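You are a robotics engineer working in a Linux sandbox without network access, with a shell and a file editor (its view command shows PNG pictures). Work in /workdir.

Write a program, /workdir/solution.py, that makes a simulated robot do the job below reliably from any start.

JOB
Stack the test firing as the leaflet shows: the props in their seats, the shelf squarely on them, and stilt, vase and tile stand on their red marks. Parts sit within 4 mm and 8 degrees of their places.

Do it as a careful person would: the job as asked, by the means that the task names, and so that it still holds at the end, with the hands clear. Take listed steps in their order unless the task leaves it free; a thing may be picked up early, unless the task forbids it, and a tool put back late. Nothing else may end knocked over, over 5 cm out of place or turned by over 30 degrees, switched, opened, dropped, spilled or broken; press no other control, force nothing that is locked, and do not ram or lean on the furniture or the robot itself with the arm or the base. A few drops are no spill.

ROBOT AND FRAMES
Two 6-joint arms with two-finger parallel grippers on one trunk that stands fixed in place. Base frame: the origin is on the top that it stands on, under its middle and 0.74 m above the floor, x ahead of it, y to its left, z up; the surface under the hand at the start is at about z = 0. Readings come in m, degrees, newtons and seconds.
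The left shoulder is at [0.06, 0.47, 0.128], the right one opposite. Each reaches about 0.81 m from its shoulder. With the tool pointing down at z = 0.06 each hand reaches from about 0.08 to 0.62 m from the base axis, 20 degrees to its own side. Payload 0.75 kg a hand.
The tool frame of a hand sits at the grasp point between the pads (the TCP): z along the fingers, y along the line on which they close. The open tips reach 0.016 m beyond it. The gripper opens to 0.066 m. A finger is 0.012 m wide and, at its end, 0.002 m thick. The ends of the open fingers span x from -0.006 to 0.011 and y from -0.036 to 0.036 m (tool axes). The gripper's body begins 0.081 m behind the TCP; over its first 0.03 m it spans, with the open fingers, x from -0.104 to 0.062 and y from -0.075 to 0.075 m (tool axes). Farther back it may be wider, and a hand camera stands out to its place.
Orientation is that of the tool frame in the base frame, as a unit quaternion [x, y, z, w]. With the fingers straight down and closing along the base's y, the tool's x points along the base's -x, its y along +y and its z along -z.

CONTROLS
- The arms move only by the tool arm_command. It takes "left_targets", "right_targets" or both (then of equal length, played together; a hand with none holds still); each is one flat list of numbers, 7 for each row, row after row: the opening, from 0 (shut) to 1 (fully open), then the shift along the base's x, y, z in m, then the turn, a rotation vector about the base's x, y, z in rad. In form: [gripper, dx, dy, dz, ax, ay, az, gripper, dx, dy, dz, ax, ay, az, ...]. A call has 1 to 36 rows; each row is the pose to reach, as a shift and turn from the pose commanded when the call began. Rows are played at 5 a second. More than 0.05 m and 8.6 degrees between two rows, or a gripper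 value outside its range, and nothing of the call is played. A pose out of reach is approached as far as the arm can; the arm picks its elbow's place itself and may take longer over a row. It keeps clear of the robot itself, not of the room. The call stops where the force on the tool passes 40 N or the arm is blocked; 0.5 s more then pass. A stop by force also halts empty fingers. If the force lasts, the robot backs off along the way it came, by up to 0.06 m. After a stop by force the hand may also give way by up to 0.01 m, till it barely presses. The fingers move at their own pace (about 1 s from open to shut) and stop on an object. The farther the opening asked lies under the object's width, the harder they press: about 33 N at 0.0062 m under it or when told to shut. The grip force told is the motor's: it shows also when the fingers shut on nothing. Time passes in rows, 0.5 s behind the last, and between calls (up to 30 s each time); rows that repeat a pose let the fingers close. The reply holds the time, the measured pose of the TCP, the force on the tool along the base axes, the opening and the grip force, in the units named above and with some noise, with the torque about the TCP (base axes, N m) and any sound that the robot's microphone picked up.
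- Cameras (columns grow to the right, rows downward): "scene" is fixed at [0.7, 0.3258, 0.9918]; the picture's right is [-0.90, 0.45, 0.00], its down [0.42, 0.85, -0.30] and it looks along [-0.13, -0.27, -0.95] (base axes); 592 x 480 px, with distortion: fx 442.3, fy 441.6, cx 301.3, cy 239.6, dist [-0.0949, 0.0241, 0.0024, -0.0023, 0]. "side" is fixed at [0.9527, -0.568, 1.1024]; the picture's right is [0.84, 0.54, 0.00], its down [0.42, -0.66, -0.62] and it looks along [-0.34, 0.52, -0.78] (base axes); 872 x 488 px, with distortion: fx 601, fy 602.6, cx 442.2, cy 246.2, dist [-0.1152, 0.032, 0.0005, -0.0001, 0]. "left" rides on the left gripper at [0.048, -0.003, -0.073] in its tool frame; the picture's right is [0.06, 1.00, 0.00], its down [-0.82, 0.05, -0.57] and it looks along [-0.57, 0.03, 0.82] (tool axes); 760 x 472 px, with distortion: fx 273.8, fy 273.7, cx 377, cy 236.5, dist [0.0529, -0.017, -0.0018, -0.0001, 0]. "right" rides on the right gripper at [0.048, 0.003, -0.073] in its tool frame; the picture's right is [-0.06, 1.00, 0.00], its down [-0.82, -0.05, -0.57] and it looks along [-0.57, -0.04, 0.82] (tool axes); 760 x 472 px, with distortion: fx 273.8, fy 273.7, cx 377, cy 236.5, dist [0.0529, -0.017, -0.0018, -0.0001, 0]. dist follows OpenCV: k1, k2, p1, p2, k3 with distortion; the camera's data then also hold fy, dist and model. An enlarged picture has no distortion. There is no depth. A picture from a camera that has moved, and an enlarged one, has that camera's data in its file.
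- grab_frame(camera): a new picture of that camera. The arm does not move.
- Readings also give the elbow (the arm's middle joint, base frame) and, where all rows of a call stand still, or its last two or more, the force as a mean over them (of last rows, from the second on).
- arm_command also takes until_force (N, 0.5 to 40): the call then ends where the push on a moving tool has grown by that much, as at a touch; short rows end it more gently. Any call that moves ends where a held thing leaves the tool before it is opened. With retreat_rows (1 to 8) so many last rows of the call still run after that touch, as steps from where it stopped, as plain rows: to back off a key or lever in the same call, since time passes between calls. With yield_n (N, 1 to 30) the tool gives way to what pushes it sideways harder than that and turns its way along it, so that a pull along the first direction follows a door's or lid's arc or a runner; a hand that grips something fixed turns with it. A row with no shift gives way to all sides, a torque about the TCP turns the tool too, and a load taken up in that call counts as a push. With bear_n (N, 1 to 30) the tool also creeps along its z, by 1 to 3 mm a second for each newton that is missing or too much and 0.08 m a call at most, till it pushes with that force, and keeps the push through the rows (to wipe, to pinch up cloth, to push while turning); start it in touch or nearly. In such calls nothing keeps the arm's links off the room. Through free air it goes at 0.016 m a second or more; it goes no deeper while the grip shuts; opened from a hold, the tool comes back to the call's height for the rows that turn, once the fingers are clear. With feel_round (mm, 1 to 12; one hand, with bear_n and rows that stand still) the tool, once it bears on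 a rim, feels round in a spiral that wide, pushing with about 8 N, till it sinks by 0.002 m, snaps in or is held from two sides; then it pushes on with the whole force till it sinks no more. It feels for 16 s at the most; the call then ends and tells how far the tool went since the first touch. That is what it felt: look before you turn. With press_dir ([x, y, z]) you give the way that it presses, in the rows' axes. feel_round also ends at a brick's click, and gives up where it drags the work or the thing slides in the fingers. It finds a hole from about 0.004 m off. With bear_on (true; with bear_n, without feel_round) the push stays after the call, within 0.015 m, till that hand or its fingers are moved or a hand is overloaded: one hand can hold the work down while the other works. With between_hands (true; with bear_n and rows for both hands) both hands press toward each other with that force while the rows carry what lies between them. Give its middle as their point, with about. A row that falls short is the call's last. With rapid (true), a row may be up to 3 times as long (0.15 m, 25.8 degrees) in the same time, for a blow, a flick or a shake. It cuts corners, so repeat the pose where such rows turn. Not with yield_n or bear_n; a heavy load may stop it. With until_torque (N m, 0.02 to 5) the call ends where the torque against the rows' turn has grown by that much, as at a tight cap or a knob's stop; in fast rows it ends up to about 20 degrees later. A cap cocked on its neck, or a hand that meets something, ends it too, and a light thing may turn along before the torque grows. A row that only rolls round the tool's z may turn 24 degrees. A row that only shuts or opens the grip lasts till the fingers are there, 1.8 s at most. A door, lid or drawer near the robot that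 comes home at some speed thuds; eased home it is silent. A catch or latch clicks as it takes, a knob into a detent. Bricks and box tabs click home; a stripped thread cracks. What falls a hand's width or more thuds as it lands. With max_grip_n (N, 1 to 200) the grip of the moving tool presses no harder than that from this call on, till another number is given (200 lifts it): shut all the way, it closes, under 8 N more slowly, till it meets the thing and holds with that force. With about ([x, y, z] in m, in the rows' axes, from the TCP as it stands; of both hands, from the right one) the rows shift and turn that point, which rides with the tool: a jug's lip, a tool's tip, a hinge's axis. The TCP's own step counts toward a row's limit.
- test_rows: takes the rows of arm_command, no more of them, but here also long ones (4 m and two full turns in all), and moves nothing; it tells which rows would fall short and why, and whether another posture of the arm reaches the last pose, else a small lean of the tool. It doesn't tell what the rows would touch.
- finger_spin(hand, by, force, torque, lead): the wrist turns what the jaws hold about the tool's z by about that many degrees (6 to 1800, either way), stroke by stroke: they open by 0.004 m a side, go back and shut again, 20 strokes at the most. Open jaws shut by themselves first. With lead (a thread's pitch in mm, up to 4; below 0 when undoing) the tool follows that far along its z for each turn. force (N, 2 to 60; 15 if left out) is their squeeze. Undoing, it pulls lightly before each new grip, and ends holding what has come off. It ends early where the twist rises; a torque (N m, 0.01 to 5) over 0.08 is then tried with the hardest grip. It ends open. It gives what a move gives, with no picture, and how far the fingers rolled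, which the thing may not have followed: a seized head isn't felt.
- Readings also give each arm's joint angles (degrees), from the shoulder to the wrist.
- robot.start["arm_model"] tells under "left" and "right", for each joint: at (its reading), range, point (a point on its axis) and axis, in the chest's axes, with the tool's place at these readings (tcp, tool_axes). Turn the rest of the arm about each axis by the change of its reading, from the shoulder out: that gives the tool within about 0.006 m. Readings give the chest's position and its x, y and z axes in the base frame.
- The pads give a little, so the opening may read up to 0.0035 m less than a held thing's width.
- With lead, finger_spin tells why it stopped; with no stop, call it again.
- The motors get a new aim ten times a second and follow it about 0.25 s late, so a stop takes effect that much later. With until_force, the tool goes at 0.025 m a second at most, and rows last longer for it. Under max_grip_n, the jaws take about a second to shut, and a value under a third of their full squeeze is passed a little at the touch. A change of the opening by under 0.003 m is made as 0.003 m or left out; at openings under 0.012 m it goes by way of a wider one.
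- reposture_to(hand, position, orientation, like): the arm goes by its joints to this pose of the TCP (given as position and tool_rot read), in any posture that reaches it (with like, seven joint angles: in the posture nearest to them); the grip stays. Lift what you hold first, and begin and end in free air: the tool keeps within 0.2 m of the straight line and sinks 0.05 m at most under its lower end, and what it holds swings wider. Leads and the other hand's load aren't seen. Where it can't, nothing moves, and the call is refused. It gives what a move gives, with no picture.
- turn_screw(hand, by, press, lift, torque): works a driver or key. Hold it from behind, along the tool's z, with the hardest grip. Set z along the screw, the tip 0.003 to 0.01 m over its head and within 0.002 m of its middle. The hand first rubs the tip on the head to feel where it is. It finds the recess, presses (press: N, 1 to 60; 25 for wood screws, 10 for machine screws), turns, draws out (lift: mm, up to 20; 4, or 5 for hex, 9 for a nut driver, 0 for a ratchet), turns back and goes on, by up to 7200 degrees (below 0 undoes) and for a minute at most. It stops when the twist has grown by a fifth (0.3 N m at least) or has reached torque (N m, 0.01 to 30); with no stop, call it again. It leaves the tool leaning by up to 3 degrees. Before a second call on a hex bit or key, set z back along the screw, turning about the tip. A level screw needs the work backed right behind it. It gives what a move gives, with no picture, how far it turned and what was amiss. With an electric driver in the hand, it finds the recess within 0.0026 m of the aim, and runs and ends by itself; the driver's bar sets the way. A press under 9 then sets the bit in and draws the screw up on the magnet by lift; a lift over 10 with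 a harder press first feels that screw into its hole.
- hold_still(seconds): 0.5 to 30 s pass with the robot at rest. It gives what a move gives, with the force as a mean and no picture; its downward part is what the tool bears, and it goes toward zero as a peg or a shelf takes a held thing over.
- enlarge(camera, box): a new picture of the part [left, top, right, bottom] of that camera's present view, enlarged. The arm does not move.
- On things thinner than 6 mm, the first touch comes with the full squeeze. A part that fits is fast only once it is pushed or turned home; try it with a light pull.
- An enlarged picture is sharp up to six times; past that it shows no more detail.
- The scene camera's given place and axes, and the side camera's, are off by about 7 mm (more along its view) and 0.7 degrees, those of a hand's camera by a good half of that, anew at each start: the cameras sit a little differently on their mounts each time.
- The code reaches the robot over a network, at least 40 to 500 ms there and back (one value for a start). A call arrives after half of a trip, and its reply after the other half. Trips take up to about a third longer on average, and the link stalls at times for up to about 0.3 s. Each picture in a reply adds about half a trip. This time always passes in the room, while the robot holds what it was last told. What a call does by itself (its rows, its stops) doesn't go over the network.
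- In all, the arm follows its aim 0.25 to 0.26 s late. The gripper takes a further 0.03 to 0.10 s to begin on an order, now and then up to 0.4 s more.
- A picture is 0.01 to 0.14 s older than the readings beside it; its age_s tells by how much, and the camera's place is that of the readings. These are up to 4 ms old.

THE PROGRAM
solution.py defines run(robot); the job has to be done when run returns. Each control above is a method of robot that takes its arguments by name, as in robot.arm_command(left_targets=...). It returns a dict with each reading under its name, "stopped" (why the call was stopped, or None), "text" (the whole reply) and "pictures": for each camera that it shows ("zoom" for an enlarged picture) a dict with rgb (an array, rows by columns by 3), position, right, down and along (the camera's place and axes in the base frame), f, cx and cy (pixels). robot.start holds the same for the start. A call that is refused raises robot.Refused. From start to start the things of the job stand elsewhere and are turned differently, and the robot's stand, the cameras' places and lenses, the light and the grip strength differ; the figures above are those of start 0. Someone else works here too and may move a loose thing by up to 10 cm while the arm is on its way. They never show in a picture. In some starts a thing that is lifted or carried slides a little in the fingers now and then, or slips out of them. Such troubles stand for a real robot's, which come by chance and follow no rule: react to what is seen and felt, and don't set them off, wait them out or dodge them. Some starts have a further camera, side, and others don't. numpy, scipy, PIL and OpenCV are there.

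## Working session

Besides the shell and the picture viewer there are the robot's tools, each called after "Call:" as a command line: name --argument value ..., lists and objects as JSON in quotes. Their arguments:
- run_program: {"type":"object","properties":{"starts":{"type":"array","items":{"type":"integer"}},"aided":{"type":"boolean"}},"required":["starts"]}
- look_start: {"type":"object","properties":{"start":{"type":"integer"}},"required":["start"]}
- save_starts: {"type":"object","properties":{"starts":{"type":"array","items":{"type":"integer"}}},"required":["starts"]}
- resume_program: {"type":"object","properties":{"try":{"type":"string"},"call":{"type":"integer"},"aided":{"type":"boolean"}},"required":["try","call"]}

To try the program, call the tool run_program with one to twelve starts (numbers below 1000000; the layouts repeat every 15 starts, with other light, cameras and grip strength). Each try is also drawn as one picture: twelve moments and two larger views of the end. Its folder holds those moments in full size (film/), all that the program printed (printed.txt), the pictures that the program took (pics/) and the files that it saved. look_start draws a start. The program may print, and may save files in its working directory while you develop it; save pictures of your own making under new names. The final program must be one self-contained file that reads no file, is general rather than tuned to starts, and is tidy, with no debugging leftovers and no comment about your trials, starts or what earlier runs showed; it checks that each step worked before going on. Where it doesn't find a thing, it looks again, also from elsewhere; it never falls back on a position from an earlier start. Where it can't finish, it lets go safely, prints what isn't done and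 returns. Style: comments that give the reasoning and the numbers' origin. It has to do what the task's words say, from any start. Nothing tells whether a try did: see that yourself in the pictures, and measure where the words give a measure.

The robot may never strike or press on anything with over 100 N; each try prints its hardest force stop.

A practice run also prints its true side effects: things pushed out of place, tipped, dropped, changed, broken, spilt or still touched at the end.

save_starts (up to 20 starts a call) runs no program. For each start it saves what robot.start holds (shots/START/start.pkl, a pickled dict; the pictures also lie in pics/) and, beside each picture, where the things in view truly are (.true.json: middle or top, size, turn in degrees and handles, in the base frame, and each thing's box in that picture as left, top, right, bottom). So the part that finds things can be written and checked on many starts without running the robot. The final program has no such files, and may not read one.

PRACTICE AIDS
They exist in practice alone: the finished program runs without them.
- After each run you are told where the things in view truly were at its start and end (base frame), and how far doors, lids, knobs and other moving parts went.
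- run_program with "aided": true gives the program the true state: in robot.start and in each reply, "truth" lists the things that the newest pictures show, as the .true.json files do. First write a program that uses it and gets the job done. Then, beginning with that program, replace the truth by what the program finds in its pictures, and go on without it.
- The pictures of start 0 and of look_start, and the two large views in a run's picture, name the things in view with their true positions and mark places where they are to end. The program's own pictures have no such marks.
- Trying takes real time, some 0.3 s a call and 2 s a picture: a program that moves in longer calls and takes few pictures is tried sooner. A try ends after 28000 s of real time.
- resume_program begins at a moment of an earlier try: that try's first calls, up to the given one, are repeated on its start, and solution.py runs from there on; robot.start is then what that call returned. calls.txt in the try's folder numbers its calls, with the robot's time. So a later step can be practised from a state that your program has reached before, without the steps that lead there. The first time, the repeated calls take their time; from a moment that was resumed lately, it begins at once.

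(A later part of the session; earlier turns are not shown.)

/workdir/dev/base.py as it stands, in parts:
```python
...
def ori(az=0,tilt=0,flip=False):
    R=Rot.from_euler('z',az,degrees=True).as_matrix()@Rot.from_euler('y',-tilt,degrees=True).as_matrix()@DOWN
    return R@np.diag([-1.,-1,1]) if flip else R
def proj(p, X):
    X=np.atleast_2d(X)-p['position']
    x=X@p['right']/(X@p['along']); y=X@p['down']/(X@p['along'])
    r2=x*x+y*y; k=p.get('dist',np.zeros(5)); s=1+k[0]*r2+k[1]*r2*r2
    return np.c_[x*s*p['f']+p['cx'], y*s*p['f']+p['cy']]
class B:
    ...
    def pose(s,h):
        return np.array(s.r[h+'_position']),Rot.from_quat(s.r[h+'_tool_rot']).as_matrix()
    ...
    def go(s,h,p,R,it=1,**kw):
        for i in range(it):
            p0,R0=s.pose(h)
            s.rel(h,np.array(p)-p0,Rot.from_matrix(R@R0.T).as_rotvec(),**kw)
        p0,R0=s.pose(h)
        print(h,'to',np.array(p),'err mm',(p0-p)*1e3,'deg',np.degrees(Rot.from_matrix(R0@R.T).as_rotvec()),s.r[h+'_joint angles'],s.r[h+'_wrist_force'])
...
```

Call:
run_program --starts '[7]'

```text
start 7: the program ran to its end; ended at 76 s after 73 calls; force stops 0; side effects: none; picture: runs/006_start7/film.png
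truly, at the start (base frame, m): kiln prop middle [0.54, -0.205, 0.044], turned 90.0 degrees; kiln prop middle [0.528, -0.143, 0.044], turned 90.0 degrees; kiln prop middle [0.54, -0.081, 0.044], turned 90.0 degrees; crown stilt middle [0.54, 0.25, 0.019], turned 90.0 degrees; glazed tea bowl middle [0.54, 0.345, 0.03], turned 90.0 degrees; slotted kiln shelf middle [0.4, 0.325, 0.047], turned 90.0 degrees; glazed bud vase middle [0.385, -0.2, 0.047], turned 90.0 degrees; tile stand middle [0.457, -0.11, 0.021], turned 90.0 degrees; dipped test tile middle [0.37, -0.06, 0.042], turned 90.0 degrees; dipped test tile middle [0.37, -0.12, 0.042], turned 90.0 degrees; test firing leaflet middle [0.188, 0.105, 0.133], turned 90.0 degrees; kiln floor slab middle [0.435, 0.09, 0.027], turned 90.0 degrees; kiln ware board middle [0.455, 0.09, 0.021], turned 90.0 degrees
truly, at the end (base frame, m): kiln prop middle [0.54, -0.205, 0.044], turned 90.0 degrees; kiln prop middle [0.528, -0.143, 0.044], turned 90.0 degrees; kiln prop middle [0.54, -0.081, 0.044], turned 90.0 degrees; crown stilt middle [0.54, 0.25, 0.019], turned 90.0 degrees; glazed tea bowl middle [0.54, 0.345, 0.03], turned 90.0 degrees; slotted kiln shelf middle [0.4, 0.325, 0.047], turned 90.0 degrees; glazed bud vase middle [0.385, -0.2, 0.047], turned 90.0 degrees; tile stand middle [0.457, -0.11, 0.021], turned 90.0 degrees; dipped test tile middle [0.37, -0.06, 0.042], turned 90.0 degrees; dipped test tile middle [0.37, -0.12, 0.042], turned 90.0 degrees; kiln floor slab middle [0.435, 0.09, 0.027], turned 90.0 degrees; kiln ware board middle [0.455, 0.09, 0.021], turned 90.0 degrees
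right to [ 0.36 -0.45  0.26] err mm [0.5 0.6 2.7] deg [ 0.3438  0.3438 -0.2292] [3.7, -10.5, 0.0, 95.0, 0.4, 95.9, 3.9] [4.6, -0.2, 2.8]
left to [0.45 0.33 0.3 ] err mm [-1.9  1.2 -4.2] deg [-0.2292  0.4584  0.4584] [19.5, 13.4, 0.0, 59.2, 0.4, 107.8, 20.0] [-6.3, 1.9, -5.6]
left to [0.6  0.3  0.33] err mm [ 1.9  1.2 -5.7] deg [0.1284 0.6267 0.2125] [23.5, 6.4, 0.0, 86.3, -40.0, 28.3, 23.9] [2.6, -1.2, 0.5]
left to [0.6  0.3  0.33] err mm [0.8 1.4 0. ] deg [-0.1769 -0.1812  0.2016] [23.6, 5.9, 0.0, 86.3, -40.7, 28.2, 24.7] [3.7, -1.2, -0.5]
left to [0.6  0.3  0.33] err mm [-0.6 -2.3  0.7] deg [-0.0826 -0.0661 -0.5462] [23.8, 5.8, 0.0, 86.3, -39.6, 28.0, 23.4] [5.4, -3.6, 0.5]
left to [0.6  0.3  0.33] err mm [2.4 6.1 6.2] deg [ 0.0374 -1.0405  0.4483] [23.0, 5.7, 0.0, 85.9, -41.0, 27.9, -65.6] [2.0, -1.1, 1.5]
left to [0.6  0.3  0.33] err mm [-0.6 -4.7  5.5] deg [-0.8619 -0.8342 -0.4452] [24.1, 5.7, 0.0, 86.0, -40.7, 27.8, -20.0] [0.5, -1.0, 2.8]
left to [0.6  0.3  0.33] err mm [ 1.2 -0.1 -1.7] deg [ 0.4859  0.2847 -0.356 ] [23.5, 6.2, 0.0, 86.1, -39.4, 28.2, -137.2] [-1.3, 0.5, 0.2]
left to [0.45 0.3  0.2 ] err mm [137.6  -4.5 112.2] deg [-86.5163   2.7389 132.4327] [20.1, 3.3, 0.0, 92.0, -14.1, 20.4, -175.7] [7.7, -4.6, 2.9]
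friction test
0 1 [[-0.1 -0.1  0.2  0.2  0.2  0.4  0.4  1.1]
 [ 0.1  0.5  0.6  0.7  1.1  1.5  1.6  1.4]
 [-0.1 -0.2  0.1  0.2  0.4  0.7  0.9  2.3]] [-6.9, 2.3, -3.3]
0 -1 [[ 0.2  0.3  0.3  0.3  0.4 -0.2 -0.8 -1.3]
 [ 0.   0.   0.2  0.2  0.8  0.7  0.4  0.6]
 [ 0.3  0.5  0.6  0.6  0.5 -1.6 -2.6 -2.7]] [7.5, -2.9, 1.9]
1 1 [[-0.8 -0.8 -0.9 -1.1 -1.6 -1.2 -1.3 -1.3]
 [ 0.1  0.2  0.5  1.   2.6  4.3  4.4  4.5]
 [-0.2 -0.3 -0.4  1.2  0.2  0.1  0.   0. ]] [6.1, -3.9, 1.5]
1 -1 [[-0.1 -0.1  0.1  0.  -0.1  0.  -0.2 -0.4]
 [ 0.1  0.3  1.   1.   1.9  2.1  1.4  0.4]
 [-0.3 -0.3 -0.1 -0.1 -0.1  0.1  0.3  0.5]] [0.9, 1.0, -0.6]
2 1 [[-0.3 -0.6 -0.9 -1.  -0.5 -0.5 -0.6 -0.7]
 [-0.8 -0.9 -1.1 -1.  -1.2 -1.1 -1.2 -1.1]
 [-0.2 -0.4  1.1  1.1  2.9  2.9  3.2  4.2]] [-3.6, 1.7, -3.5]
2 -1 [[ 0.   0.   0.1  0.3  0.6  0.7  0.9  1. ]
 [-0.1 -0.1 -0.2 -0.6 -0.9 -1.  -1.1 -1. ]
 [ 0.3  0.5  0.7  1.6  2.3  2.7  2.3  1.6]] [4.4, -0.9, 3.3]
real 23.979174375534058
```

```bash
cd /workdir; cat > dev/util.py <<'EOF'
import cv2, numpy as np, pickle
def sheet(ims,n,out,scale=1):
    H=max(i.shape[0] for i in ims);W=max(i.shape[1] for i in ims)
    ims=[cv2.copyMakeBorder(i,0,H-i.shape[0],0,W-i.shape[1],0) for i in ims]
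    while len(ims)%n: ims.append(np.zeros_like(ims[0]))
    im=np.vstack([np.hstack(ims[i:i+n]) for i in range(0,len(ims),n)])
    if scale!=1: im=cv2.resize(im,None,fx=scale,fy=scale,interpolation=cv2.INTER_AREA)
    cv2.imwrite(out,im[...,::-1])
def gamma(im,g): return (255*(im/255.)**g).astype(np.uint8)
EOF
cd dev; python3 - <<'EOF'
from util import *; from base import *
L=pickle.load(open('../runs/006_start7/log.pkl','rb'))
ims=[]
for e in L:
    if not e['name'].startswith('hand'): continue
    im=gamma(e['pic']['rgb'],0.55).copy(); r=e['r']
    p=np.array(r['left_position']);R=Rot.from_quat(r['left_tool_rot']).as_matrix()
    ax=np.argmin(np.abs(R[:,:2].T@e['pic']['along']))
    for z in np.arange(-0.2,0.021,0.02):
        for w in np.arange(-0.12,0.121,0.02):
            u=proj(e['pic'],p+R[:,2]*z+R[:,ax]*w)[0]
            cv2.circle(im,tuple(u.round().astype(int)),2 if abs(w)<1e-6 or abs(z)<1e-6 else 1,(255,0,0) if w>1e-6 else (0,255,0),-1)
    cv2.putText(im,e['name'],(5,20),0,0.7,(255,255,0),2); ims.append(im)
sheet(ims,3,'../v/a.png')
sheet([gamma(e['pic']['rgb'],0.6) for e in L if e['name'].startswith('fing')],2,'../v/b.png')
EOF
```

```text
(no output)
```

View /workdir/v/a.png

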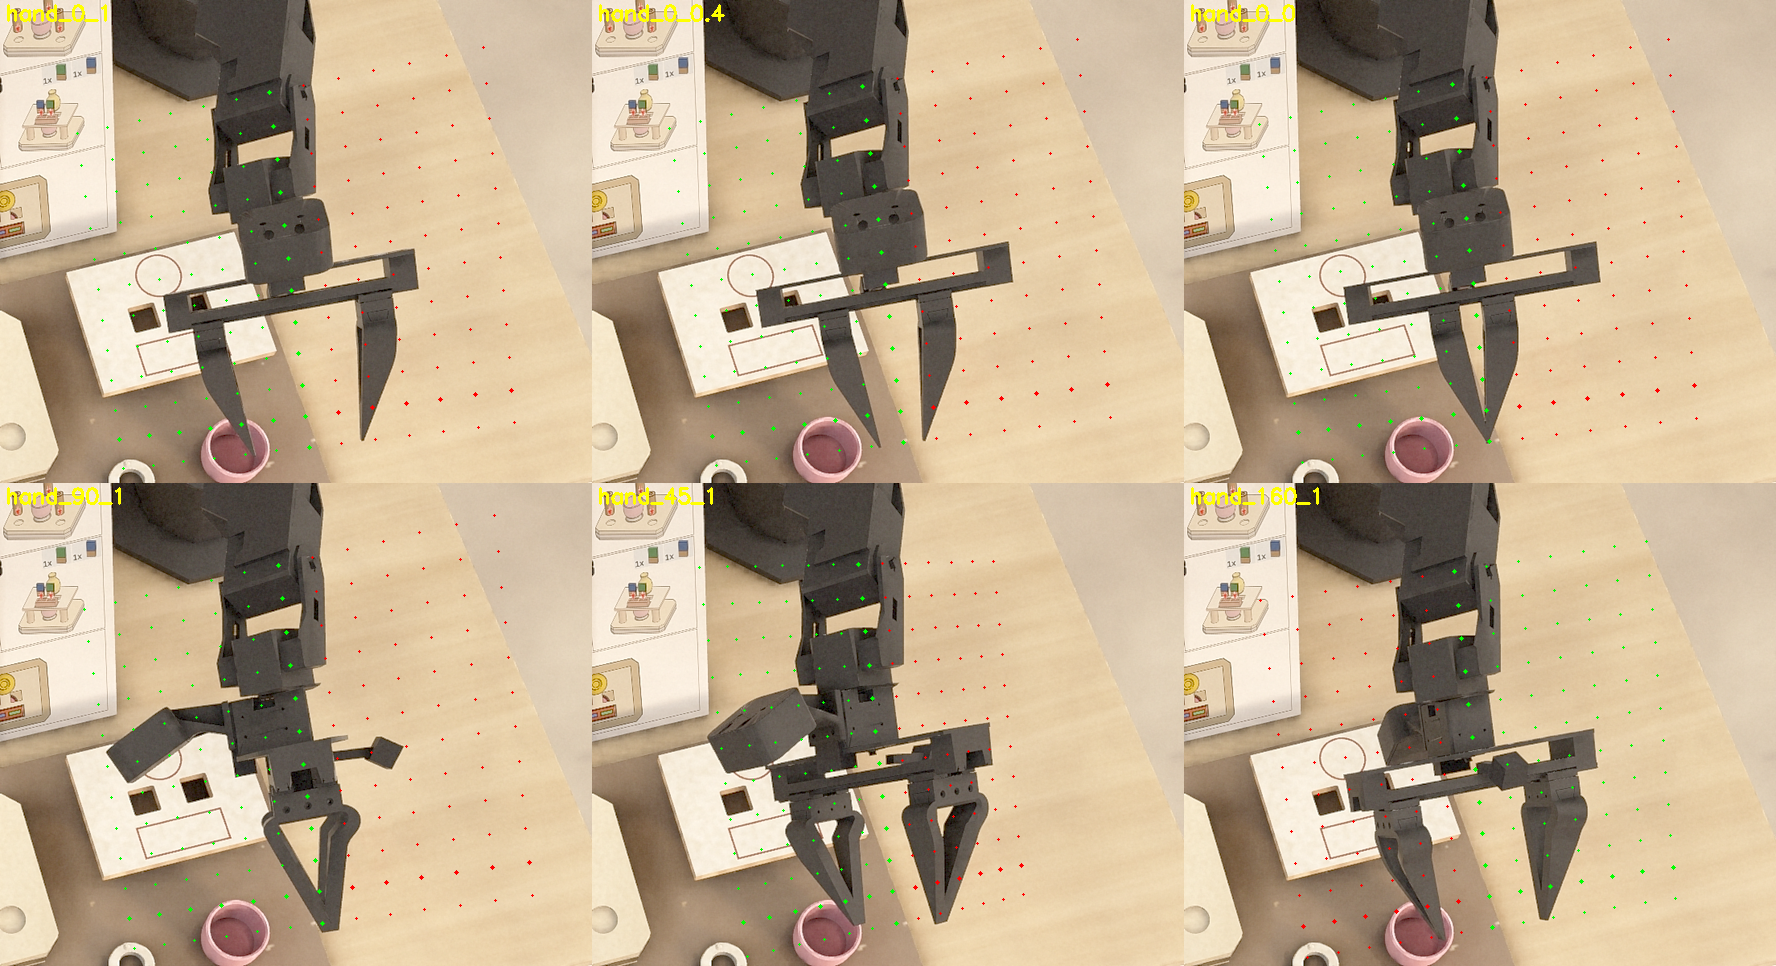

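View /workdir/v/b.png

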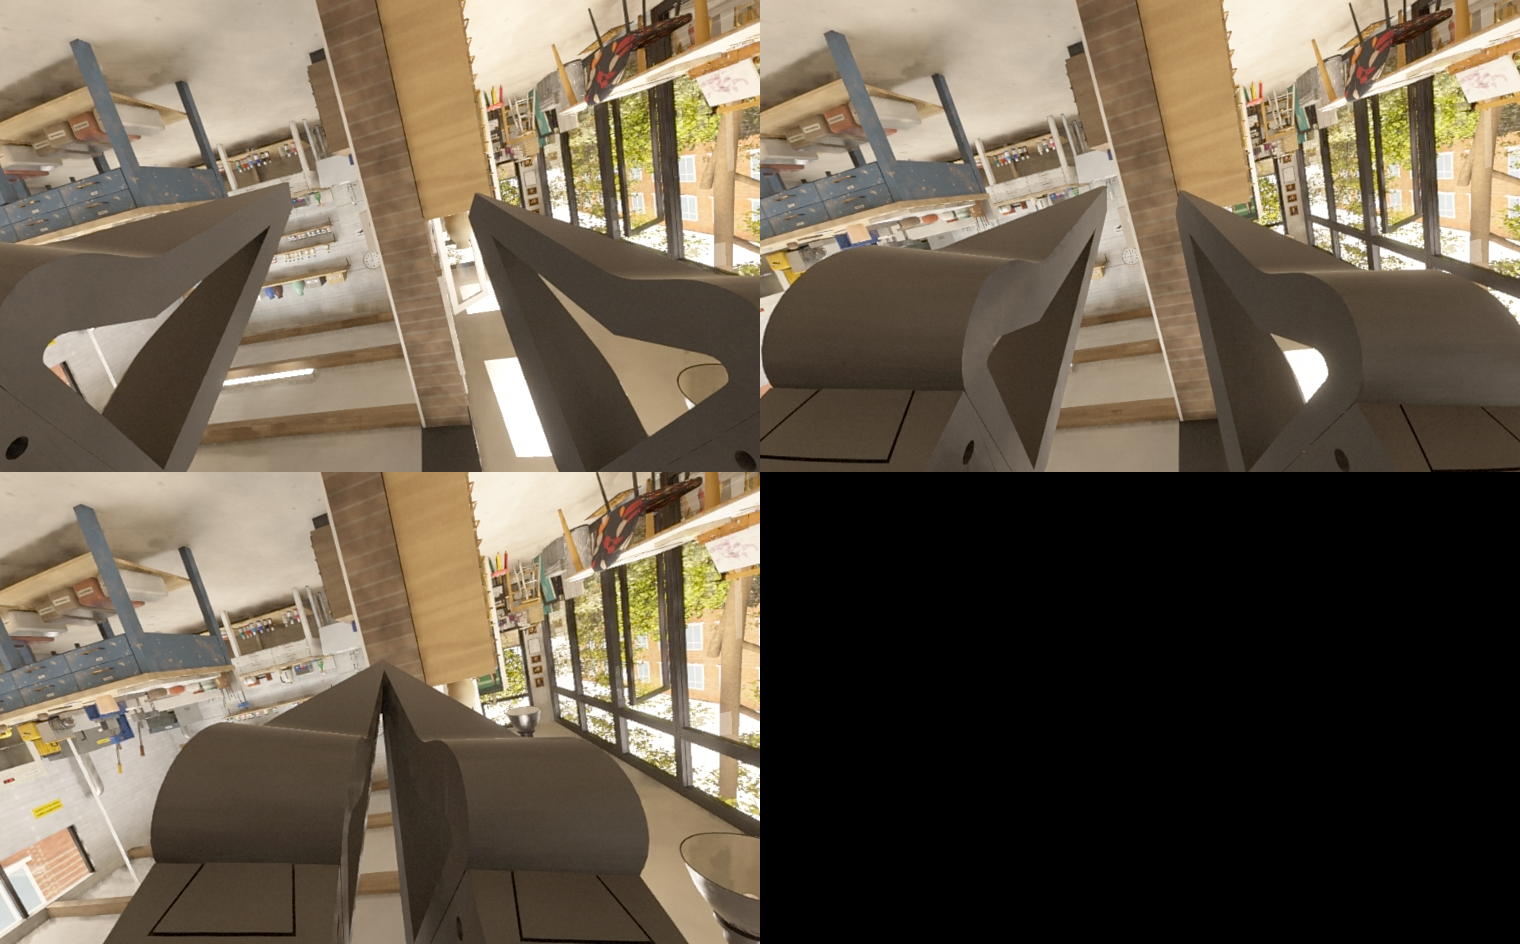

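```bash
cd /workdir; cat >> dev/base.py <<'EOF'
SIDE={'left':-1,'right':1}
L1=np.hypot(0.3,0.06);BEND=np.arctan2(0.06,0.3);L2=0.3;L3=0.1998
def shoulder(h): return np.array([0.06,-0.47*SIDE[h],0.128])
def rz(a): return Rot.from_rotvec([0,0,a]).as_matrix()
def ry(a): return Rot.from_rotvec([0,a,0]).as_matrix()
def fk(h,q):
    s=SIDE[h]; A=rz(s*q[0]); F=A@ry(q[1]+q[2])
    w=shoulder(h)+A@ry(q[1]+BEND)[:,2]*L1+F[:,2]*L2
    R=F@rz(s*q[3])@ry(q[4])@rz(s*q[5])
    return w+R[:,2]*L3,R
def ik(h,p,R):
    s=SIDE[h]; w=p-R[:,2]*L3-shoulder(h); d=np.linalg.norm(w)
    az=np.arctan2(w[1],w[0]); el=np.arctan2(np.hypot(w[0],w[1]),w[2])
    a=np.arccos(np.clip((L1**2+d*d-L2**2)/(2*L1*d),-1,1)); c=np.arccos(np.clip((d*d-L1**2-L2**2)/(2*L1*L2),-1,1))
    q1=el-a-BEND; q2=c+BEND
    M=(rz(az)@ry(q1+q2)).T@R
    return np.array([s*az,q1,q2,s*np.arctan2(M[1,2],M[0,2]),np.arccos(M[2,2]),s*np.arctan2(M[2,1],-M[2,0])])
EOF
cat > dev/e2.py <<'EOF'
def run(robot):
    b=B(robot); t0=time.time(); rng=np.random.default_rng(0); D=[]
    b.go('right',[0.36,-0.45,0.26],ori())
    h='left'
    P=np.array([0.45,0.12,0.2]); R=ori(-42,25)
    b.r=robot.reposture_to(hand=h,position=P.tolist(),orientation=Rot.from_matrix(R).as_quat().tolist()); print(b.r['text'])
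    cmd=[P,R]; q0=ik(h,P,R)
    def rec(tag):
        p,Rr=b.pose(h); D.append((tag,b.r['time'],ik(h,*cmd),ik(h,p,Rr),b.r[h+'_joint angles'],b.r[h+'_wrist_force'],cmd[0],p))
    def toq(qs,tag):
        rows=[]
        for q in qs:
            p,Rr=fk(h,q); rows+=[1,*(p-cmd[0]),*Rot.from_matrix(Rr@cmd[1].T).as_rotvec()]
        b.r=robot.arm_command(left_targets=[float(v) for v in rows]); cmd[:]=[p,Rr]; rec(tag)
    rec('init')
    for amp in (3,-3,0.0):
        toq([q0+np.radians(amp)]*1,'step')
        for i in range(14):
            b.r=robot.hold_still(seconds=0.5); rec('hold')
    x=0
    for tgt in (2,-2,2,-2):
        while abs(x-tgt)>1e-6:
            x+=0.2*np.sign(tgt-x); toq([q0+np.radians(x)],'ramp')
    for k in range(12):
        qt=q0+np.radians(rng.uniform(-1,1,6))
        n=10
        toq([qt+np.radians(2.0)*(1-i/n)*(-1)**i for i in range(n+1)],'dither')
        b.r=robot.hold_still(seconds=1); rec('hold')
    pickle.dump(D,open('log.pkl','wb')); print('real',time.time()-t0)
EOF
cat dev/base.py dev/e2.py > solution.py
```

```text
(no output)
```

Call:
run_program --starts '[7,3]'

```text
start 7: the program crashed; ended at 4 s after 3 calls; force stops 0; side effects: none; picture: runs/007_start7/film.png
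truly, at the start (base frame, m): kiln prop middle [0.54, -0.205, 0.044], turned 90.0 degrees; kiln prop middle [0.528, -0.143, 0.044], turned 90.0 degrees; kiln prop middle [0.54, -0.081, 0.044], turned 90.0 degrees; crown stilt middle [0.54, 0.25, 0.019], turned 90.0 degrees; glazed tea bowl middle [0.54, 0.345, 0.03], turned 90.0 degrees; slotted kiln shelf middle [0.4, 0.325, 0.047], turned 90.0 degrees; glazed bud vase middle [0.385, -0.2, 0.047], turned 90.0 degrees; tile stand middle [0.457, -0.11, 0.021], turned 90.0 degrees; dipped test tile middle [0.37, -0.06, 0.042], turned 90.0 degrees; dipped test tile middle [0.37, -0.12, 0.042], turned 90.0 degrees; test firing leaflet middle [0.188, 0.105, 0.133], turned 90.0 degrees; kiln floor slab middle [0.435, 0.09, 0.027], turned 90.0 degrees; kiln ware board middle [0.455, 0.09, 0.021], turned 90.0 degrees
truly, at the end (base frame, m): kiln prop middle [0.54, -0.205, 0.044], turned 90.0 degrees; kiln prop middle [0.528, -0.143, 0.044], turned 90.0 degrees; kiln prop middle [0.54, -0.081, 0.044], turned 90.0 degrees; crown stilt middle [0.54, 0.25, 0.019], turned 90.0 degrees; glazed tea bowl middle [0.54, 0.345, 0.03], turned 90.0 degrees; slotted kiln shelf middle [0.4, 0.325, 0.047], turned 90.0 degrees; glazed bud vase middle [0.385, -0.2, 0.047], turned 90.0 degrees; tile stand middle [0.457, -0.11, 0.021], turned 90.0 degrees; dipped test tile middle [0.37, -0.06, 0.042], turned 90.0 degrees; dipped test tile middle [0.37, -0.12, 0.042], turned 90.0 degrees; kiln floor slab middle [0.435, 0.09, 0.027], turned 90.0 degrees; kiln ware board middle [0.455, 0.09, 0.021], turned 90.0 degrees; test firing leaflet middle [0.188, 0.105, 0.133], turned 90.0 degrees
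right to [ 0.36 -0.45  0.26] err mm [0.7 0.3 2.8] deg [ 0.3438  0.3438 -0.2292] [3.6, -10.4, 0.0, 95.0, 0.4, 95.9, 3.8] [4.0, -0.3, 2.5]
time: 4.2
left_position: [0.449, 0.1176, 0.1827]
left_tool_rot: [0.352, 0.915, -0.071, 0.183]
left_wrist_force: [5.8, -6.4, 1.2]
left_moment: [0.03, 0.06, 0.05]
left_grip_width: 0.0659
left_grasp_force: 0.0
left_joint angles: [42.2, 17.9, 0.0, 77.4, 0.0, 61.9, 0.1]
left_elbow: [0.1702, 0.3699, 0.3952]
right_position: [0.3606, -0.4495, 0.2626]
right_tool_rot: [0.001, 1.0, 0.003, -0.003]
right_wrist_force: [2.4, -0.4, 2.8]
right_moment: [-0.02, 0.07, -0.08]
right_grip_width: 0.0659
right_grasp_force: 0.0
right_joint angles: [3.6, -10.4, 0.0, 95.0, 0.5, 95.8, 3.7]
right_elbow: [0.0642, -0.47, 0.434]
chest position: [-0.0001, 0.0001, 0.128]
chest axes: [[1.0, 0.0, 0.0], [0.0, 1.0, 0.0], [0.0, 0.0, 1.0]]
Traceback (most recent call last):
  File "solution.py", line 78, in run
    toq([q0+np.radians(amp)]*1,'step')
    ~~~^^^^^^^^^^^^^^^^^^^^^^^^^^^^^^^
  File "solution.py", line 75, in toq
    b.r=robot.arm_command(left_targets=[float(v) for v in rows]); cmd[:]=[p,Rr]; rec(tag)
        ~~~~~~~~~~~~~~~~~^^^^^^^^^^^^^^^^^^^^^^^^^^^^^^^^^^^^^^^
Refused: row 1 steps farther than a row can; nothing moved

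start 3: the program crashed; ended at 5 s after 3 calls; force stops 0; side effects: none; picture: runs/007_start3/film.png
truly, at the start (base frame, m): kiln prop middle [0.54, -0.205, 0.044], turned 90.0 degrees; kiln prop middle [0.528, -0.143, 0.044], turned 90.0 degrees; kiln prop middle [0.54, -0.081, 0.044], turned 90.0 degrees; crown stilt middle [0.54, 0.25, 0.019], turned 90.0 degrees; glazed tea bowl middle [0.54, 0.345, 0.03], turned 90.0 degrees; slotted kiln shelf middle [0.4, 0.325, 0.047], turned 90.0 degrees; glazed bud vase middle [0.385, -0.2, 0.047], turned 90.0 degrees; tile stand middle [0.457, -0.11, 0.021], turned 90.0 degrees; dipped test tile middle [0.37, -0.06, 0.042], turned 90.0 degrees; dipped test tile middle [0.37, -0.12, 0.042], turned 90.0 degrees; test firing leaflet middle [0.167, 0.009, 0.133], turned 89.0 degrees; kiln floor slab middle [0.435, 0.09, 0.027], turned 90.0 degrees; kiln ware board middle [0.455, 0.09, 0.021], turned 90.0 degrees
truly, at the end (base frame, m): kiln prop middle [0.54, -0.205, 0.044], turned 90.0 degrees; kiln prop middle [0.528, -0.143, 0.044], turned 90.0 degrees; kiln prop middle [0.54, -0.081, 0.044], turned 90.0 degrees; crown stilt middle [0.54, 0.25, 0.019], turned 90.0 degrees; glazed tea bowl middle [0.54, 0.345, 0.03], turned 90.0 degrees; slotted kiln shelf middle [0.4, 0.325, 0.047], turned 90.0 degrees; glazed bud vase middle [0.385, -0.2, 0.047], turned 90.0 degrees; tile stand middle [0.457, -0.11, 0.021], turned 90.0 degrees; dipped test tile middle [0.37, -0.06, 0.042], turned 90.0 degrees; dipped test tile middle [0.37, -0.12, 0.042], turned 90.0 degrees; kiln floor slab middle [0.435, 0.09, 0.027], turned 90.0 degrees; kiln ware board middle [0.455, 0.09, 0.021], turned 90.0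 degrees; test firing leaflet middle [0.167, 0.009, 0.133], turned 89.0 degrees
right to [ 0.36 -0.45  0.26] err mm [ 1.   1.7 -0.2] deg [ 0.4584  0.6875 -0.3438] [3.7, -10.2, 0.0, 95.3, 0.6, 95.6, 4.0] [2.4, 0.1, -1.2]
time: 4.9
left_position: [0.4498, 0.1191, 0.1821]
left_tool_rot: [0.35, 0.916, -0.071, 0.183]
left_wrist_force: [7.3, -7.1, 1.8]
left_moment: [0.02, 0.08, 0.07]
left_grip_width: 0.0659
left_grasp_force: 0.1
left_joint angles: [42.0, 17.9, 0.0, 77.6, 0.0, 61.9, 0.2]
left_elbow: [0.1711, 0.3699, 0.395]
right_position: [0.361, -0.4482, 0.26]
right_tool_rot: [0.002, 1.0, 0.005, -0.006]
right_wrist_force: [2.2, 1.8, -0.5]
right_moment: [-0.03, -0.06, -0.1]
right_grip_width: 0.0659
right_grasp_force: 0.1
right_joint angles: [3.7, -10.3, 0.0, 95.3, 0.6, 95.6, 3.9]
right_elbow: [0.0649, -0.47, 0.434]
chest position: [0.0002, -0.0, 0.128]
chest axes: [[1.0, 0.0, 0.0], [0.0, 1.0, 0.0], [0.0, 0.0, 1.0]]
Traceback (most recent call last):
  File "solution.py", line 78, in run
    toq([q0+np.radians(amp)]*1,'step')
    ~~~^^^^^^^^^^^^^^^^^^^^^^^^^^^^^^^
  File "solution.py", line 75, in toq
    b.r=robot.arm_command(left_targets=[float(v) for v in rows]); cmd[:]=[p,Rr]; rec(tag)
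        ~~~~~~~~~~~~~~~~~^^^^^^^^^^^^^^^^^^^^^^^^^^^^^^^^^^^^^^^
Refused: row 1 steps farther than a row can; nothing moved
```

```bash
cd /workdir; python3 - <<'EOF'
s=open('dev/e2.py').read()
s=s.replace("q0=ik(h,P,R)","q0=ik(h,P,R); S=np.array([1,1,-1,1,1,-1])")
s=s.replace("for amp in (3,-3,0.0):\n        toq([q0+np.radians(amp)]*1,'step')","for amp in (2,0,-2,0.0):\n        toq([q0+S*np.radians(amp)]*1,'step')")
s=s.replace("toq([q0+np.radians(x)],'ramp')","toq([q0+S*np.radians(x)],'ramp')")
s=s.replace("toq([qt+np.radians(2.0)*(1-i/n)*(-1)**i for i in range(n+1)],'dither')","toq([qt]+[qt+S*np.radians(1.6)*(1-i/n)*(-1)**i for i in range(n+1)],'dither')")
s=s.replace("print(b.r['text'])","")
open('dev/e2.py','w').write(s)
EOF
cat dev/base.py dev/e2.py > solution.py; python3 -c "import matplotlib" 
```

```text
Traceback (most recent call last):
  File "<string>", line 1, in <module>
    import matplotlib
ModuleNotFoundError: No module named 'matplotlib'
```

Call:
run_program --starts '[7,3]'

```text
start 7: the program ran to its end; ended at 187 s after 156 calls; force stops 0; side effects: none; picture: runs/008_start7/film.png
truly, at the start (base frame, m): kiln prop middle [0.54, -0.205, 0.044], turned 90.0 degrees; kiln prop middle [0.528, -0.143, 0.044], turned 90.0 degrees; kiln prop middle [0.54, -0.081, 0.044], turned 90.0 degrees; crown stilt middle [0.54, 0.25, 0.019], turned 90.0 degrees; glazed tea bowl middle [0.54, 0.345, 0.03], turned 90.0 degrees; slotted kiln shelf middle [0.4, 0.325, 0.047], turned 90.0 degrees; glazed bud vase middle [0.385, -0.2, 0.047], turned 90.0 degrees; tile stand middle [0.457, -0.11, 0.021], turned 90.0 degrees; dipped test tile middle [0.37, -0.06, 0.042], turned 90.0 degrees; dipped test tile middle [0.37,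 -0.12, 0.042], turned 90.0 degrees; test firing leaflet middle [0.188, 0.105, 0.133], turned 90.0 degrees; kiln floor slab middle [0.435, 0.09, 0.027], turned 90.0 degrees; kiln ware board middle [0.455, 0.09, 0.021], turned 90.0 degrees
truly, at the end (base frame, m): kiln prop middle [0.54, -0.205, 0.044], turned 90.0 degrees; kiln prop middle [0.528, -0.143, 0.044], turned 90.0 degrees; kiln prop middle [0.54, -0.081, 0.044], turned 90.0 degrees; crown stilt middle [0.54, 0.25, 0.019], turned 90.0 degrees; glazed tea bowl middle [0.54, 0.345, 0.03], turned 90.0 degrees; slotted kiln shelf middle [0.4, 0.325, 0.047], turned 90.0 degrees; glazed bud vase middle [0.385, -0.2, 0.047], turned 90.0 degrees; tile stand middle [0.457, -0.11, 0.021], turned 90.0 degrees; dipped test tile middle [0.37, -0.06, 0.042], turned 90.0 degrees; dipped test tile middle [0.37, -0.12, 0.042], turned 90.0 degrees; kiln floor slab middle [0.435, 0.09, 0.027], turned 90.0 degrees; kiln ware board middle [0.455, 0.09, 0.021], turned 90.0 degrees; test firing leaflet middle [0.188, 0.105, 0.133], turned 90.0 degrees
right to [ 0.36 -0.45  0.26] err mm [0.5 0.6 2.7] deg [ 0.3438  0.3438 -0.2292] [3.7, -10.5, 0.0, 95.0, 0.4, 95.9, 3.9] [4.6, -0.2, 2.8]
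real 46.38387632369995

start 3: the program ran to its end; ended at 220 s after 156 calls; force stops 0; side effects: none; picture: runs/008_start3/film.png
truly, at the start (base frame, m): kiln prop middle [0.54, -0.205, 0.044], turned 90.0 degrees; kiln prop middle [0.528, -0.143, 0.044], turned 90.0 degrees; kiln prop middle [0.54, -0.081, 0.044], turned 90.0 degrees; crown stilt middle [0.54, 0.25, 0.019], turned 90.0 degrees; glazed tea bowl middle [0.54, 0.345, 0.03], turned 90.0 degrees; slotted kiln shelf middle [0.4, 0.325, 0.047], turned 90.0 degrees; glazed bud vase middle [0.385, -0.2, 0.047], turned 90.0 degrees; tile stand middle [0.457, -0.11, 0.021], turned 90.0 degrees; dipped test tile middle [0.37, -0.06, 0.042], turned 90.0 degrees; dipped test tile middle [0.37, -0.12, 0.042], turned 90.0 degrees; test firing leaflet middle [0.167, 0.009, 0.133], turned 89.0 degrees; kiln floor slab middle [0.435, 0.09, 0.027], turned 90.0 degrees; kiln ware board middle [0.455, 0.09, 0.021], turned 90.0 degrees
truly, at the end (base frame, m): kiln prop middle [0.54, -0.205, 0.044], turned 90.0 degrees; kiln prop middle [0.528, -0.143, 0.044], turned 90.0 degrees; kiln prop middle [0.54, -0.081, 0.044], turned 90.0 degrees; crown stilt middle [0.54, 0.25, 0.019], turned 90.0 degrees; glazed tea bowl middle [0.54, 0.345, 0.03], turned 90.0 degrees; slotted kiln shelf middle [0.4, 0.325, 0.047], turned 90.0 degrees; glazed bud vase middle [0.385, -0.2, 0.047], turned 90.0 degrees; tile stand middle [0.457, -0.11, 0.021], turned 90.0 degrees; dipped test tile middle [0.37, -0.06, 0.042], turned 90.0 degrees; dipped test tile middle [0.37, -0.12, 0.042], turned 90.0 degrees; kiln floor slab middle [0.435, 0.09, 0.027], turned 90.0 degrees; kiln ware board middle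 [0.455, 0.09, 0.021], turned 90.0 degrees; test firing leaflet middle [0.167, 0.009, 0.133], turned 89.0 degrees
right to [ 0.36 -0.45  0.26] err mm [1.  1.8 0. ] deg [ 0.5729  0.6875 -0.3438] [3.7, -10.3, 0.0, 95.3, 0.6, 95.7, 4.0] [2.5, 0.1, -1.2]
real 54.68661904335022
```

```bash
cd /workdir/dev; cat >> util.py <<'EOF'
def plot(series,W=800,H=260,title='',ylim=None,pts=False):
    im=np.full((H,W,3),255,np.uint8); cols=[(200,0,0),(0,0,220),(0,150,0),(200,120,0),(150,0,150),(0,150,150),(0,0,0)]
    X=np.concatenate([np.ravel(s[0]) for s in series]);Y=np.concatenate([np.ravel(s[1]) for s in series])
    x0,x1=X.min(),X.max(); y0,y1=ylim or (Y.min(),Y.max())
    f=lambda x,y:np.c_[45+(np.array(x)-x0)/(x1-x0+1e-12)*(W-55),H-20-(np.array(y)-y0)/(y1-y0+1e-12)*(H-40)].round().astype(np.int32)
    for y in np.linspace(y0,y1,5):
        a=f([x0,x1],[y,y]); cv2.line(im,tuple(a[0]),tuple(a[1]),(220,220,220)); cv2.putText(im,f'{y:.3g}',(0,a[0,1]),0,0.4,(0,0,0))
    for x in np.linspace(x0,x1,6):
        a=f([x],[y0]); cv2.putText(im,f'{x:.3g}',(a[0,0]-15,H-4),0,0.4,(0,0,0))
    for k,(x,y) in enumerate(series):
        P=f(x,y)
        if not pts: cv2.polylines(im,[P],False,cols[k%7],1,cv2.LINE_AA)
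        for p in P: cv2.circle(im,tuple(p),2 if pts else 1,cols[k%7],-1)
    cv2.putText(im,title,(60,14),0,0.5,(0,0,0)); return im
EOF
python3 - <<'EOF'
from util import *
ims=[]
Ds=[pickle.load(open(f'../runs/008_start{s}/log.pkl','rb')) for s in (7,3)]
for j in range(6):
  for D in Ds:
    c=np.degrees([d[2][j] for d in D]); m=np.degrees([d[3][j] for d in D]); i=np.arange(len(D))
    ims.append(plot([(i,c-c[0]),(i,m-c[0]),(i,m-c)],W=880,H=240,title=f'joint {j} red cmd, blue read, green diff'))
sheet(ims,2,'../v/a.png')
EOF
```

```text
(no output)
```

View /workdir/v/a.png

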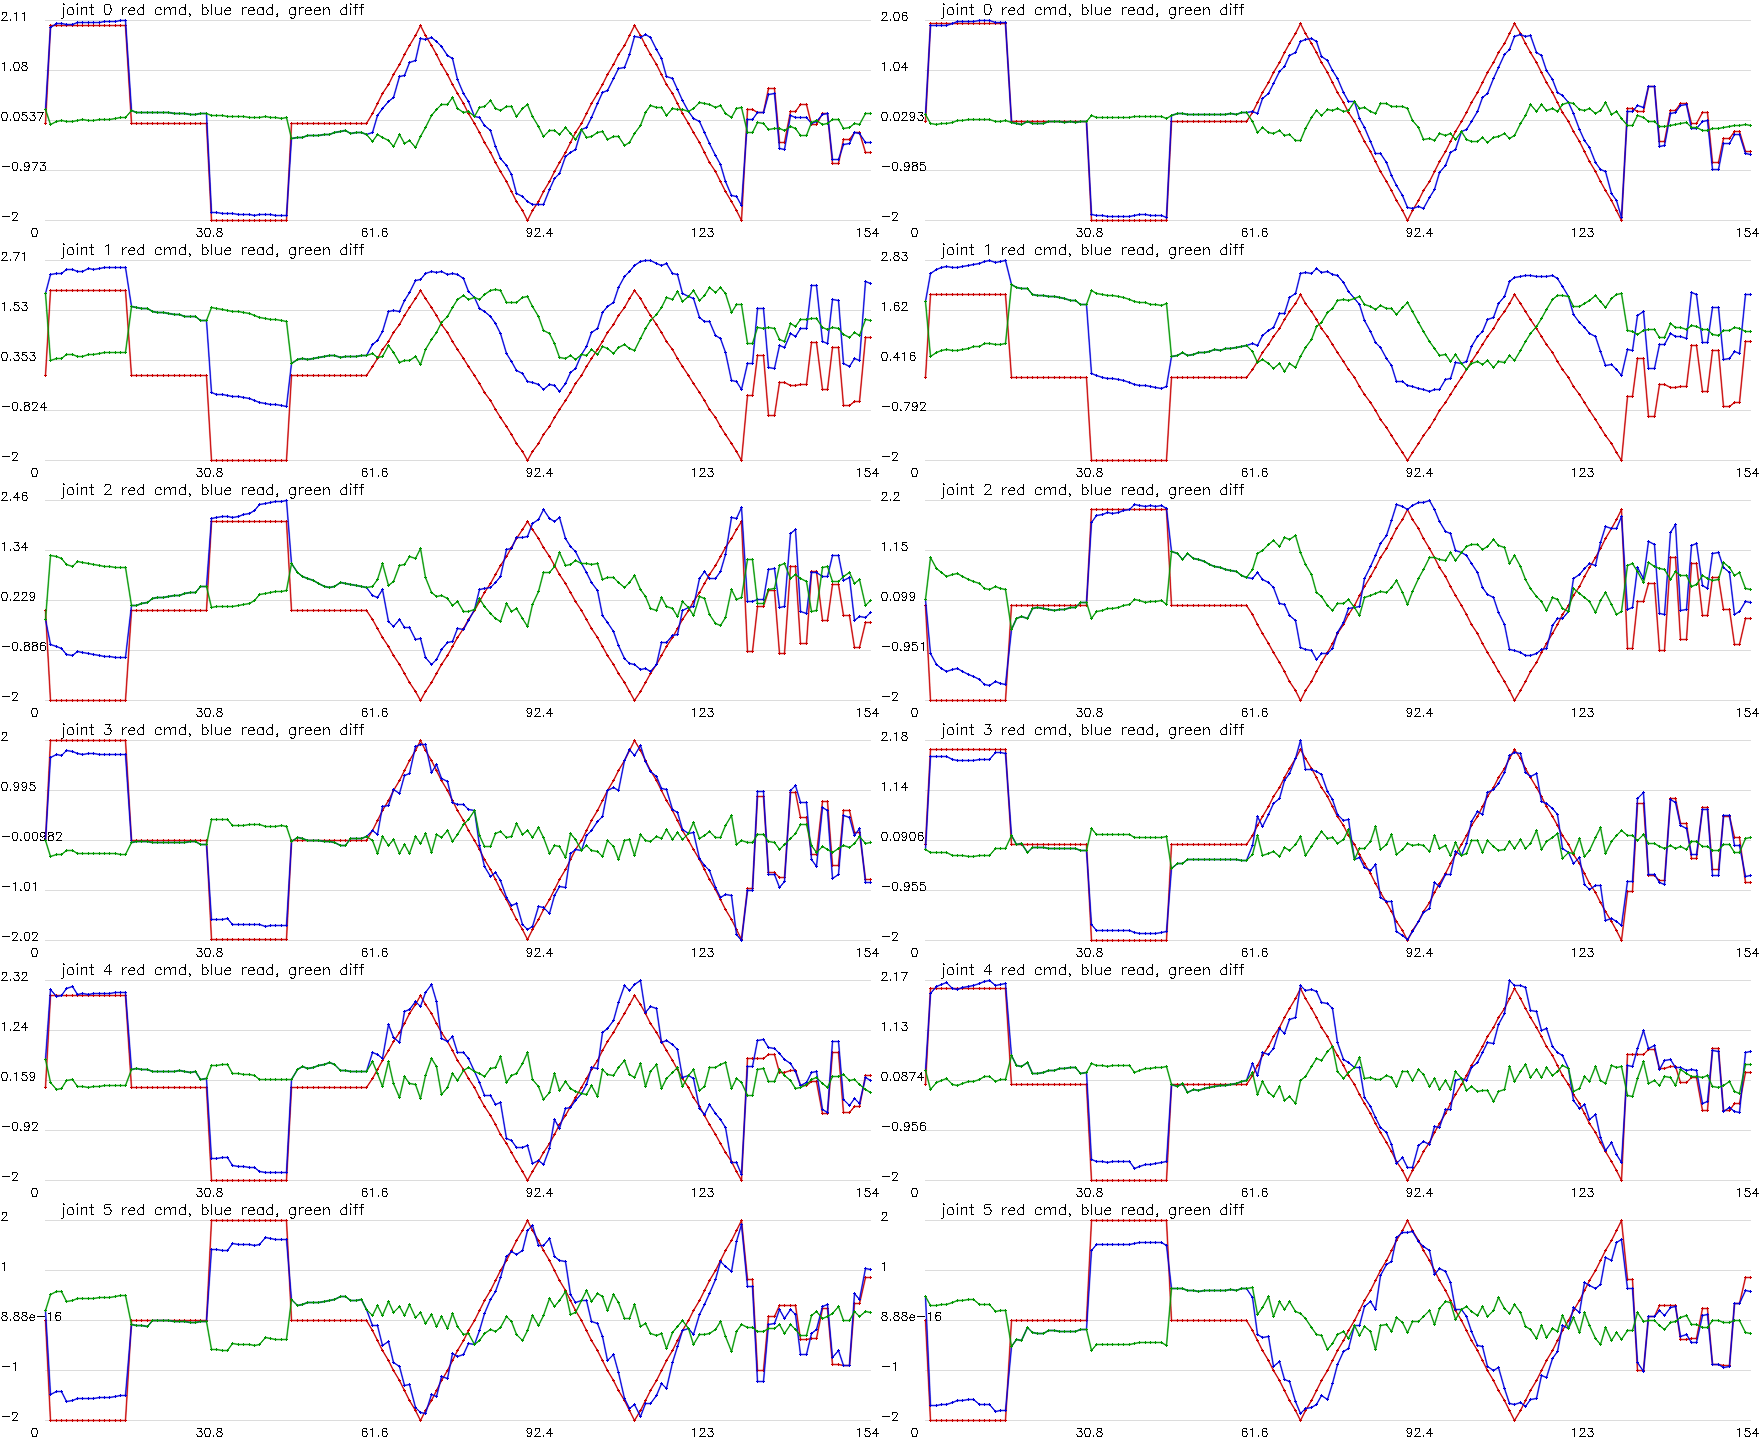

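```bash
cd /workdir; cat > dev/e3.py <<'EOF'
def run(robot):
    b=B(robot); t0=time.time(); rng=np.random.default_rng(0); D=[]
    b.go('right',[0.36,-0.45,0.26],ori())
    h='left'
    P=np.array([0.45,0.12,0.2]); R=ori(-42,25)
    b.r=robot.reposture_to(hand=h,position=P.tolist(),orientation=Rot.from_matrix(R).as_quat().tolist())
    cmd=[P,R]; q0=ik(h,P,R); S=np.array([1,1,-1,1,1,-1])
    def rec(tag):
        p,Rr=b.pose(h); D.append((tag,b.r['time'],ik(h,*cmd),ik(h,p,Rr),b.r[h+'_joint angles'],b.r[h+'_wrist_force'],cmd[0],p))
    def toq(qs,tag,**kw):
        rows=[]
        for q in qs:
            p,Rr=fk(h,q); rows+=[1,*(p-cmd[0]),*Rot.from_matrix(Rr@cmd[1].T).as_rotvec()]
        b.r=robot.arm_command(left_targets=[float(v) for v in rows],**kw); cmd[:]=[p,Rr]; rec(tag)
    n=10
    toq([q0]+[q0+S*np.radians(1.6)*(1-i/n)*(-1)**i for i in range(n+1)],'dither')
    for k in range(20): toq([q0],'same')
    for k in range(20): toq([q0+S*np.radians(0.005)*(-1)**k],'tiny')
    for k in range(20): toq([q0+S*np.radians(0.05)*(-1)**k],'small')
    for k in range(20): toq([q0+S*np.radians(0.05)*(-1)**k]*4,'small+hold')
    for k in range(20): toq([q0+S*np.radians(0.05)*(-1)**k],'small until',until_force=20)
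    for k in range(20): toq([q0+S*np.radians(1.0),q0],'back')
    for k in range(20): toq([q0+S*np.radians(x) for x in (1,1,0.8,0.6,0.4,0.2,0.1,0,0,0)],'back slow')
    pickle.dump(D,open('log.pkl','wb')); print('real',time.time()-t0)
EOF
cat dev/base.py dev/e3.py > solution.py
```

```text
(no output)
```

Call:
run_program --starts '[7]'

```text
start 7: the program ran to its end; ended at 177 s after 143 calls; force stops 0; side effects: none; picture: runs/009_start7/film.png
truly, at the start (base frame, m): kiln prop middle [0.54, -0.205, 0.044], turned 90.0 degrees; kiln prop middle [0.528, -0.143, 0.044], turned 90.0 degrees; kiln prop middle [0.54, -0.081, 0.044], turned 90.0 degrees; crown stilt middle [0.54, 0.25, 0.019], turned 90.0 degrees; glazed tea bowl middle [0.54, 0.345, 0.03], turned 90.0 degrees; slotted kiln shelf middle [0.4, 0.325, 0.047], turned 90.0 degrees; glazed bud vase middle [0.385, -0.2, 0.047], turned 90.0 degrees; tile stand middle [0.457, -0.11, 0.021], turned 90.0 degrees; dipped test tile middle [0.37, -0.06, 0.042], turned 90.0 degrees; dipped test tile middle [0.37, -0.12, 0.042], turned 90.0 degrees; test firing leaflet middle [0.188, 0.105, 0.133], turned 90.0 degrees; kiln floor slab middle [0.435, 0.09, 0.027], turned 90.0 degrees; kiln ware board middle [0.455, 0.09, 0.021], turned 90.0 degrees
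truly, at the end (base frame, m): kiln prop middle [0.54, -0.205, 0.044], turned 90.0 degrees; kiln prop middle [0.528, -0.143, 0.044], turned 90.0 degrees; kiln prop middle [0.54, -0.081, 0.044], turned 90.0 degrees; crown stilt middle [0.54, 0.25, 0.019], turned 90.0 degrees; glazed tea bowl middle [0.54, 0.345, 0.03], turned 90.0 degrees; slotted kiln shelf middle [0.4, 0.325, 0.047], turned 90.0 degrees; glazed bud vase middle [0.385, -0.2, 0.047], turned 90.0 degrees; tile stand middle [0.457, -0.11, 0.021], turned 90.0 degrees; dipped test tile middle [0.37, -0.06, 0.042], turned 90.0 degrees; dipped test tile middle [0.37, -0.12, 0.042], turned 90.0 degrees; kiln floor slab middle [0.435, 0.09, 0.027], turned 90.0 degrees; kiln ware board middle [0.455, 0.09, 0.021], turned 90.0 degrees; test firing leaflet middle [0.188, 0.105, 0.133], turned 90.0 degrees
right to [ 0.36 -0.45  0.26] err mm [0.7 0.3 2.8] deg [ 0.3438  0.3438 -0.2292] [3.6, -10.4, 0.0, 95.0, 0.4, 95.9, 3.8] [4.0, -0.3, 2.5]
real 43.15645217895508
```

```bash
cd /workdir/dev; python3 - <<'EOF'
from util import *
import glob
ims=[]
D=pickle.load(open(sorted(glob.glob('../runs/*_start7/log.pkl'))[-1],'rb'))
i=np.arange(len(D))
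for j in range(6):
    c=np.degrees([d[2][j] for d in D]); m=np.degrees([d[3][j] for d in D])
    ims.append(plot([(i,m-c[0])],W=700,H=200,title=f'joint {j}'))
for j in range(3):
    ims.append(plot([(i,[1e3*(d[7][j]-D[0][6][j]) for d in D])],W=700,H=200,title=f'xyz {j}'))
ims.append(plot([(i,[d[5][j] for d in D]) for j in range(3)],W=700,H=200,title='force'))
sheet(ims,2,'../v/a.png')
EOF
```

```text
(no output)
```

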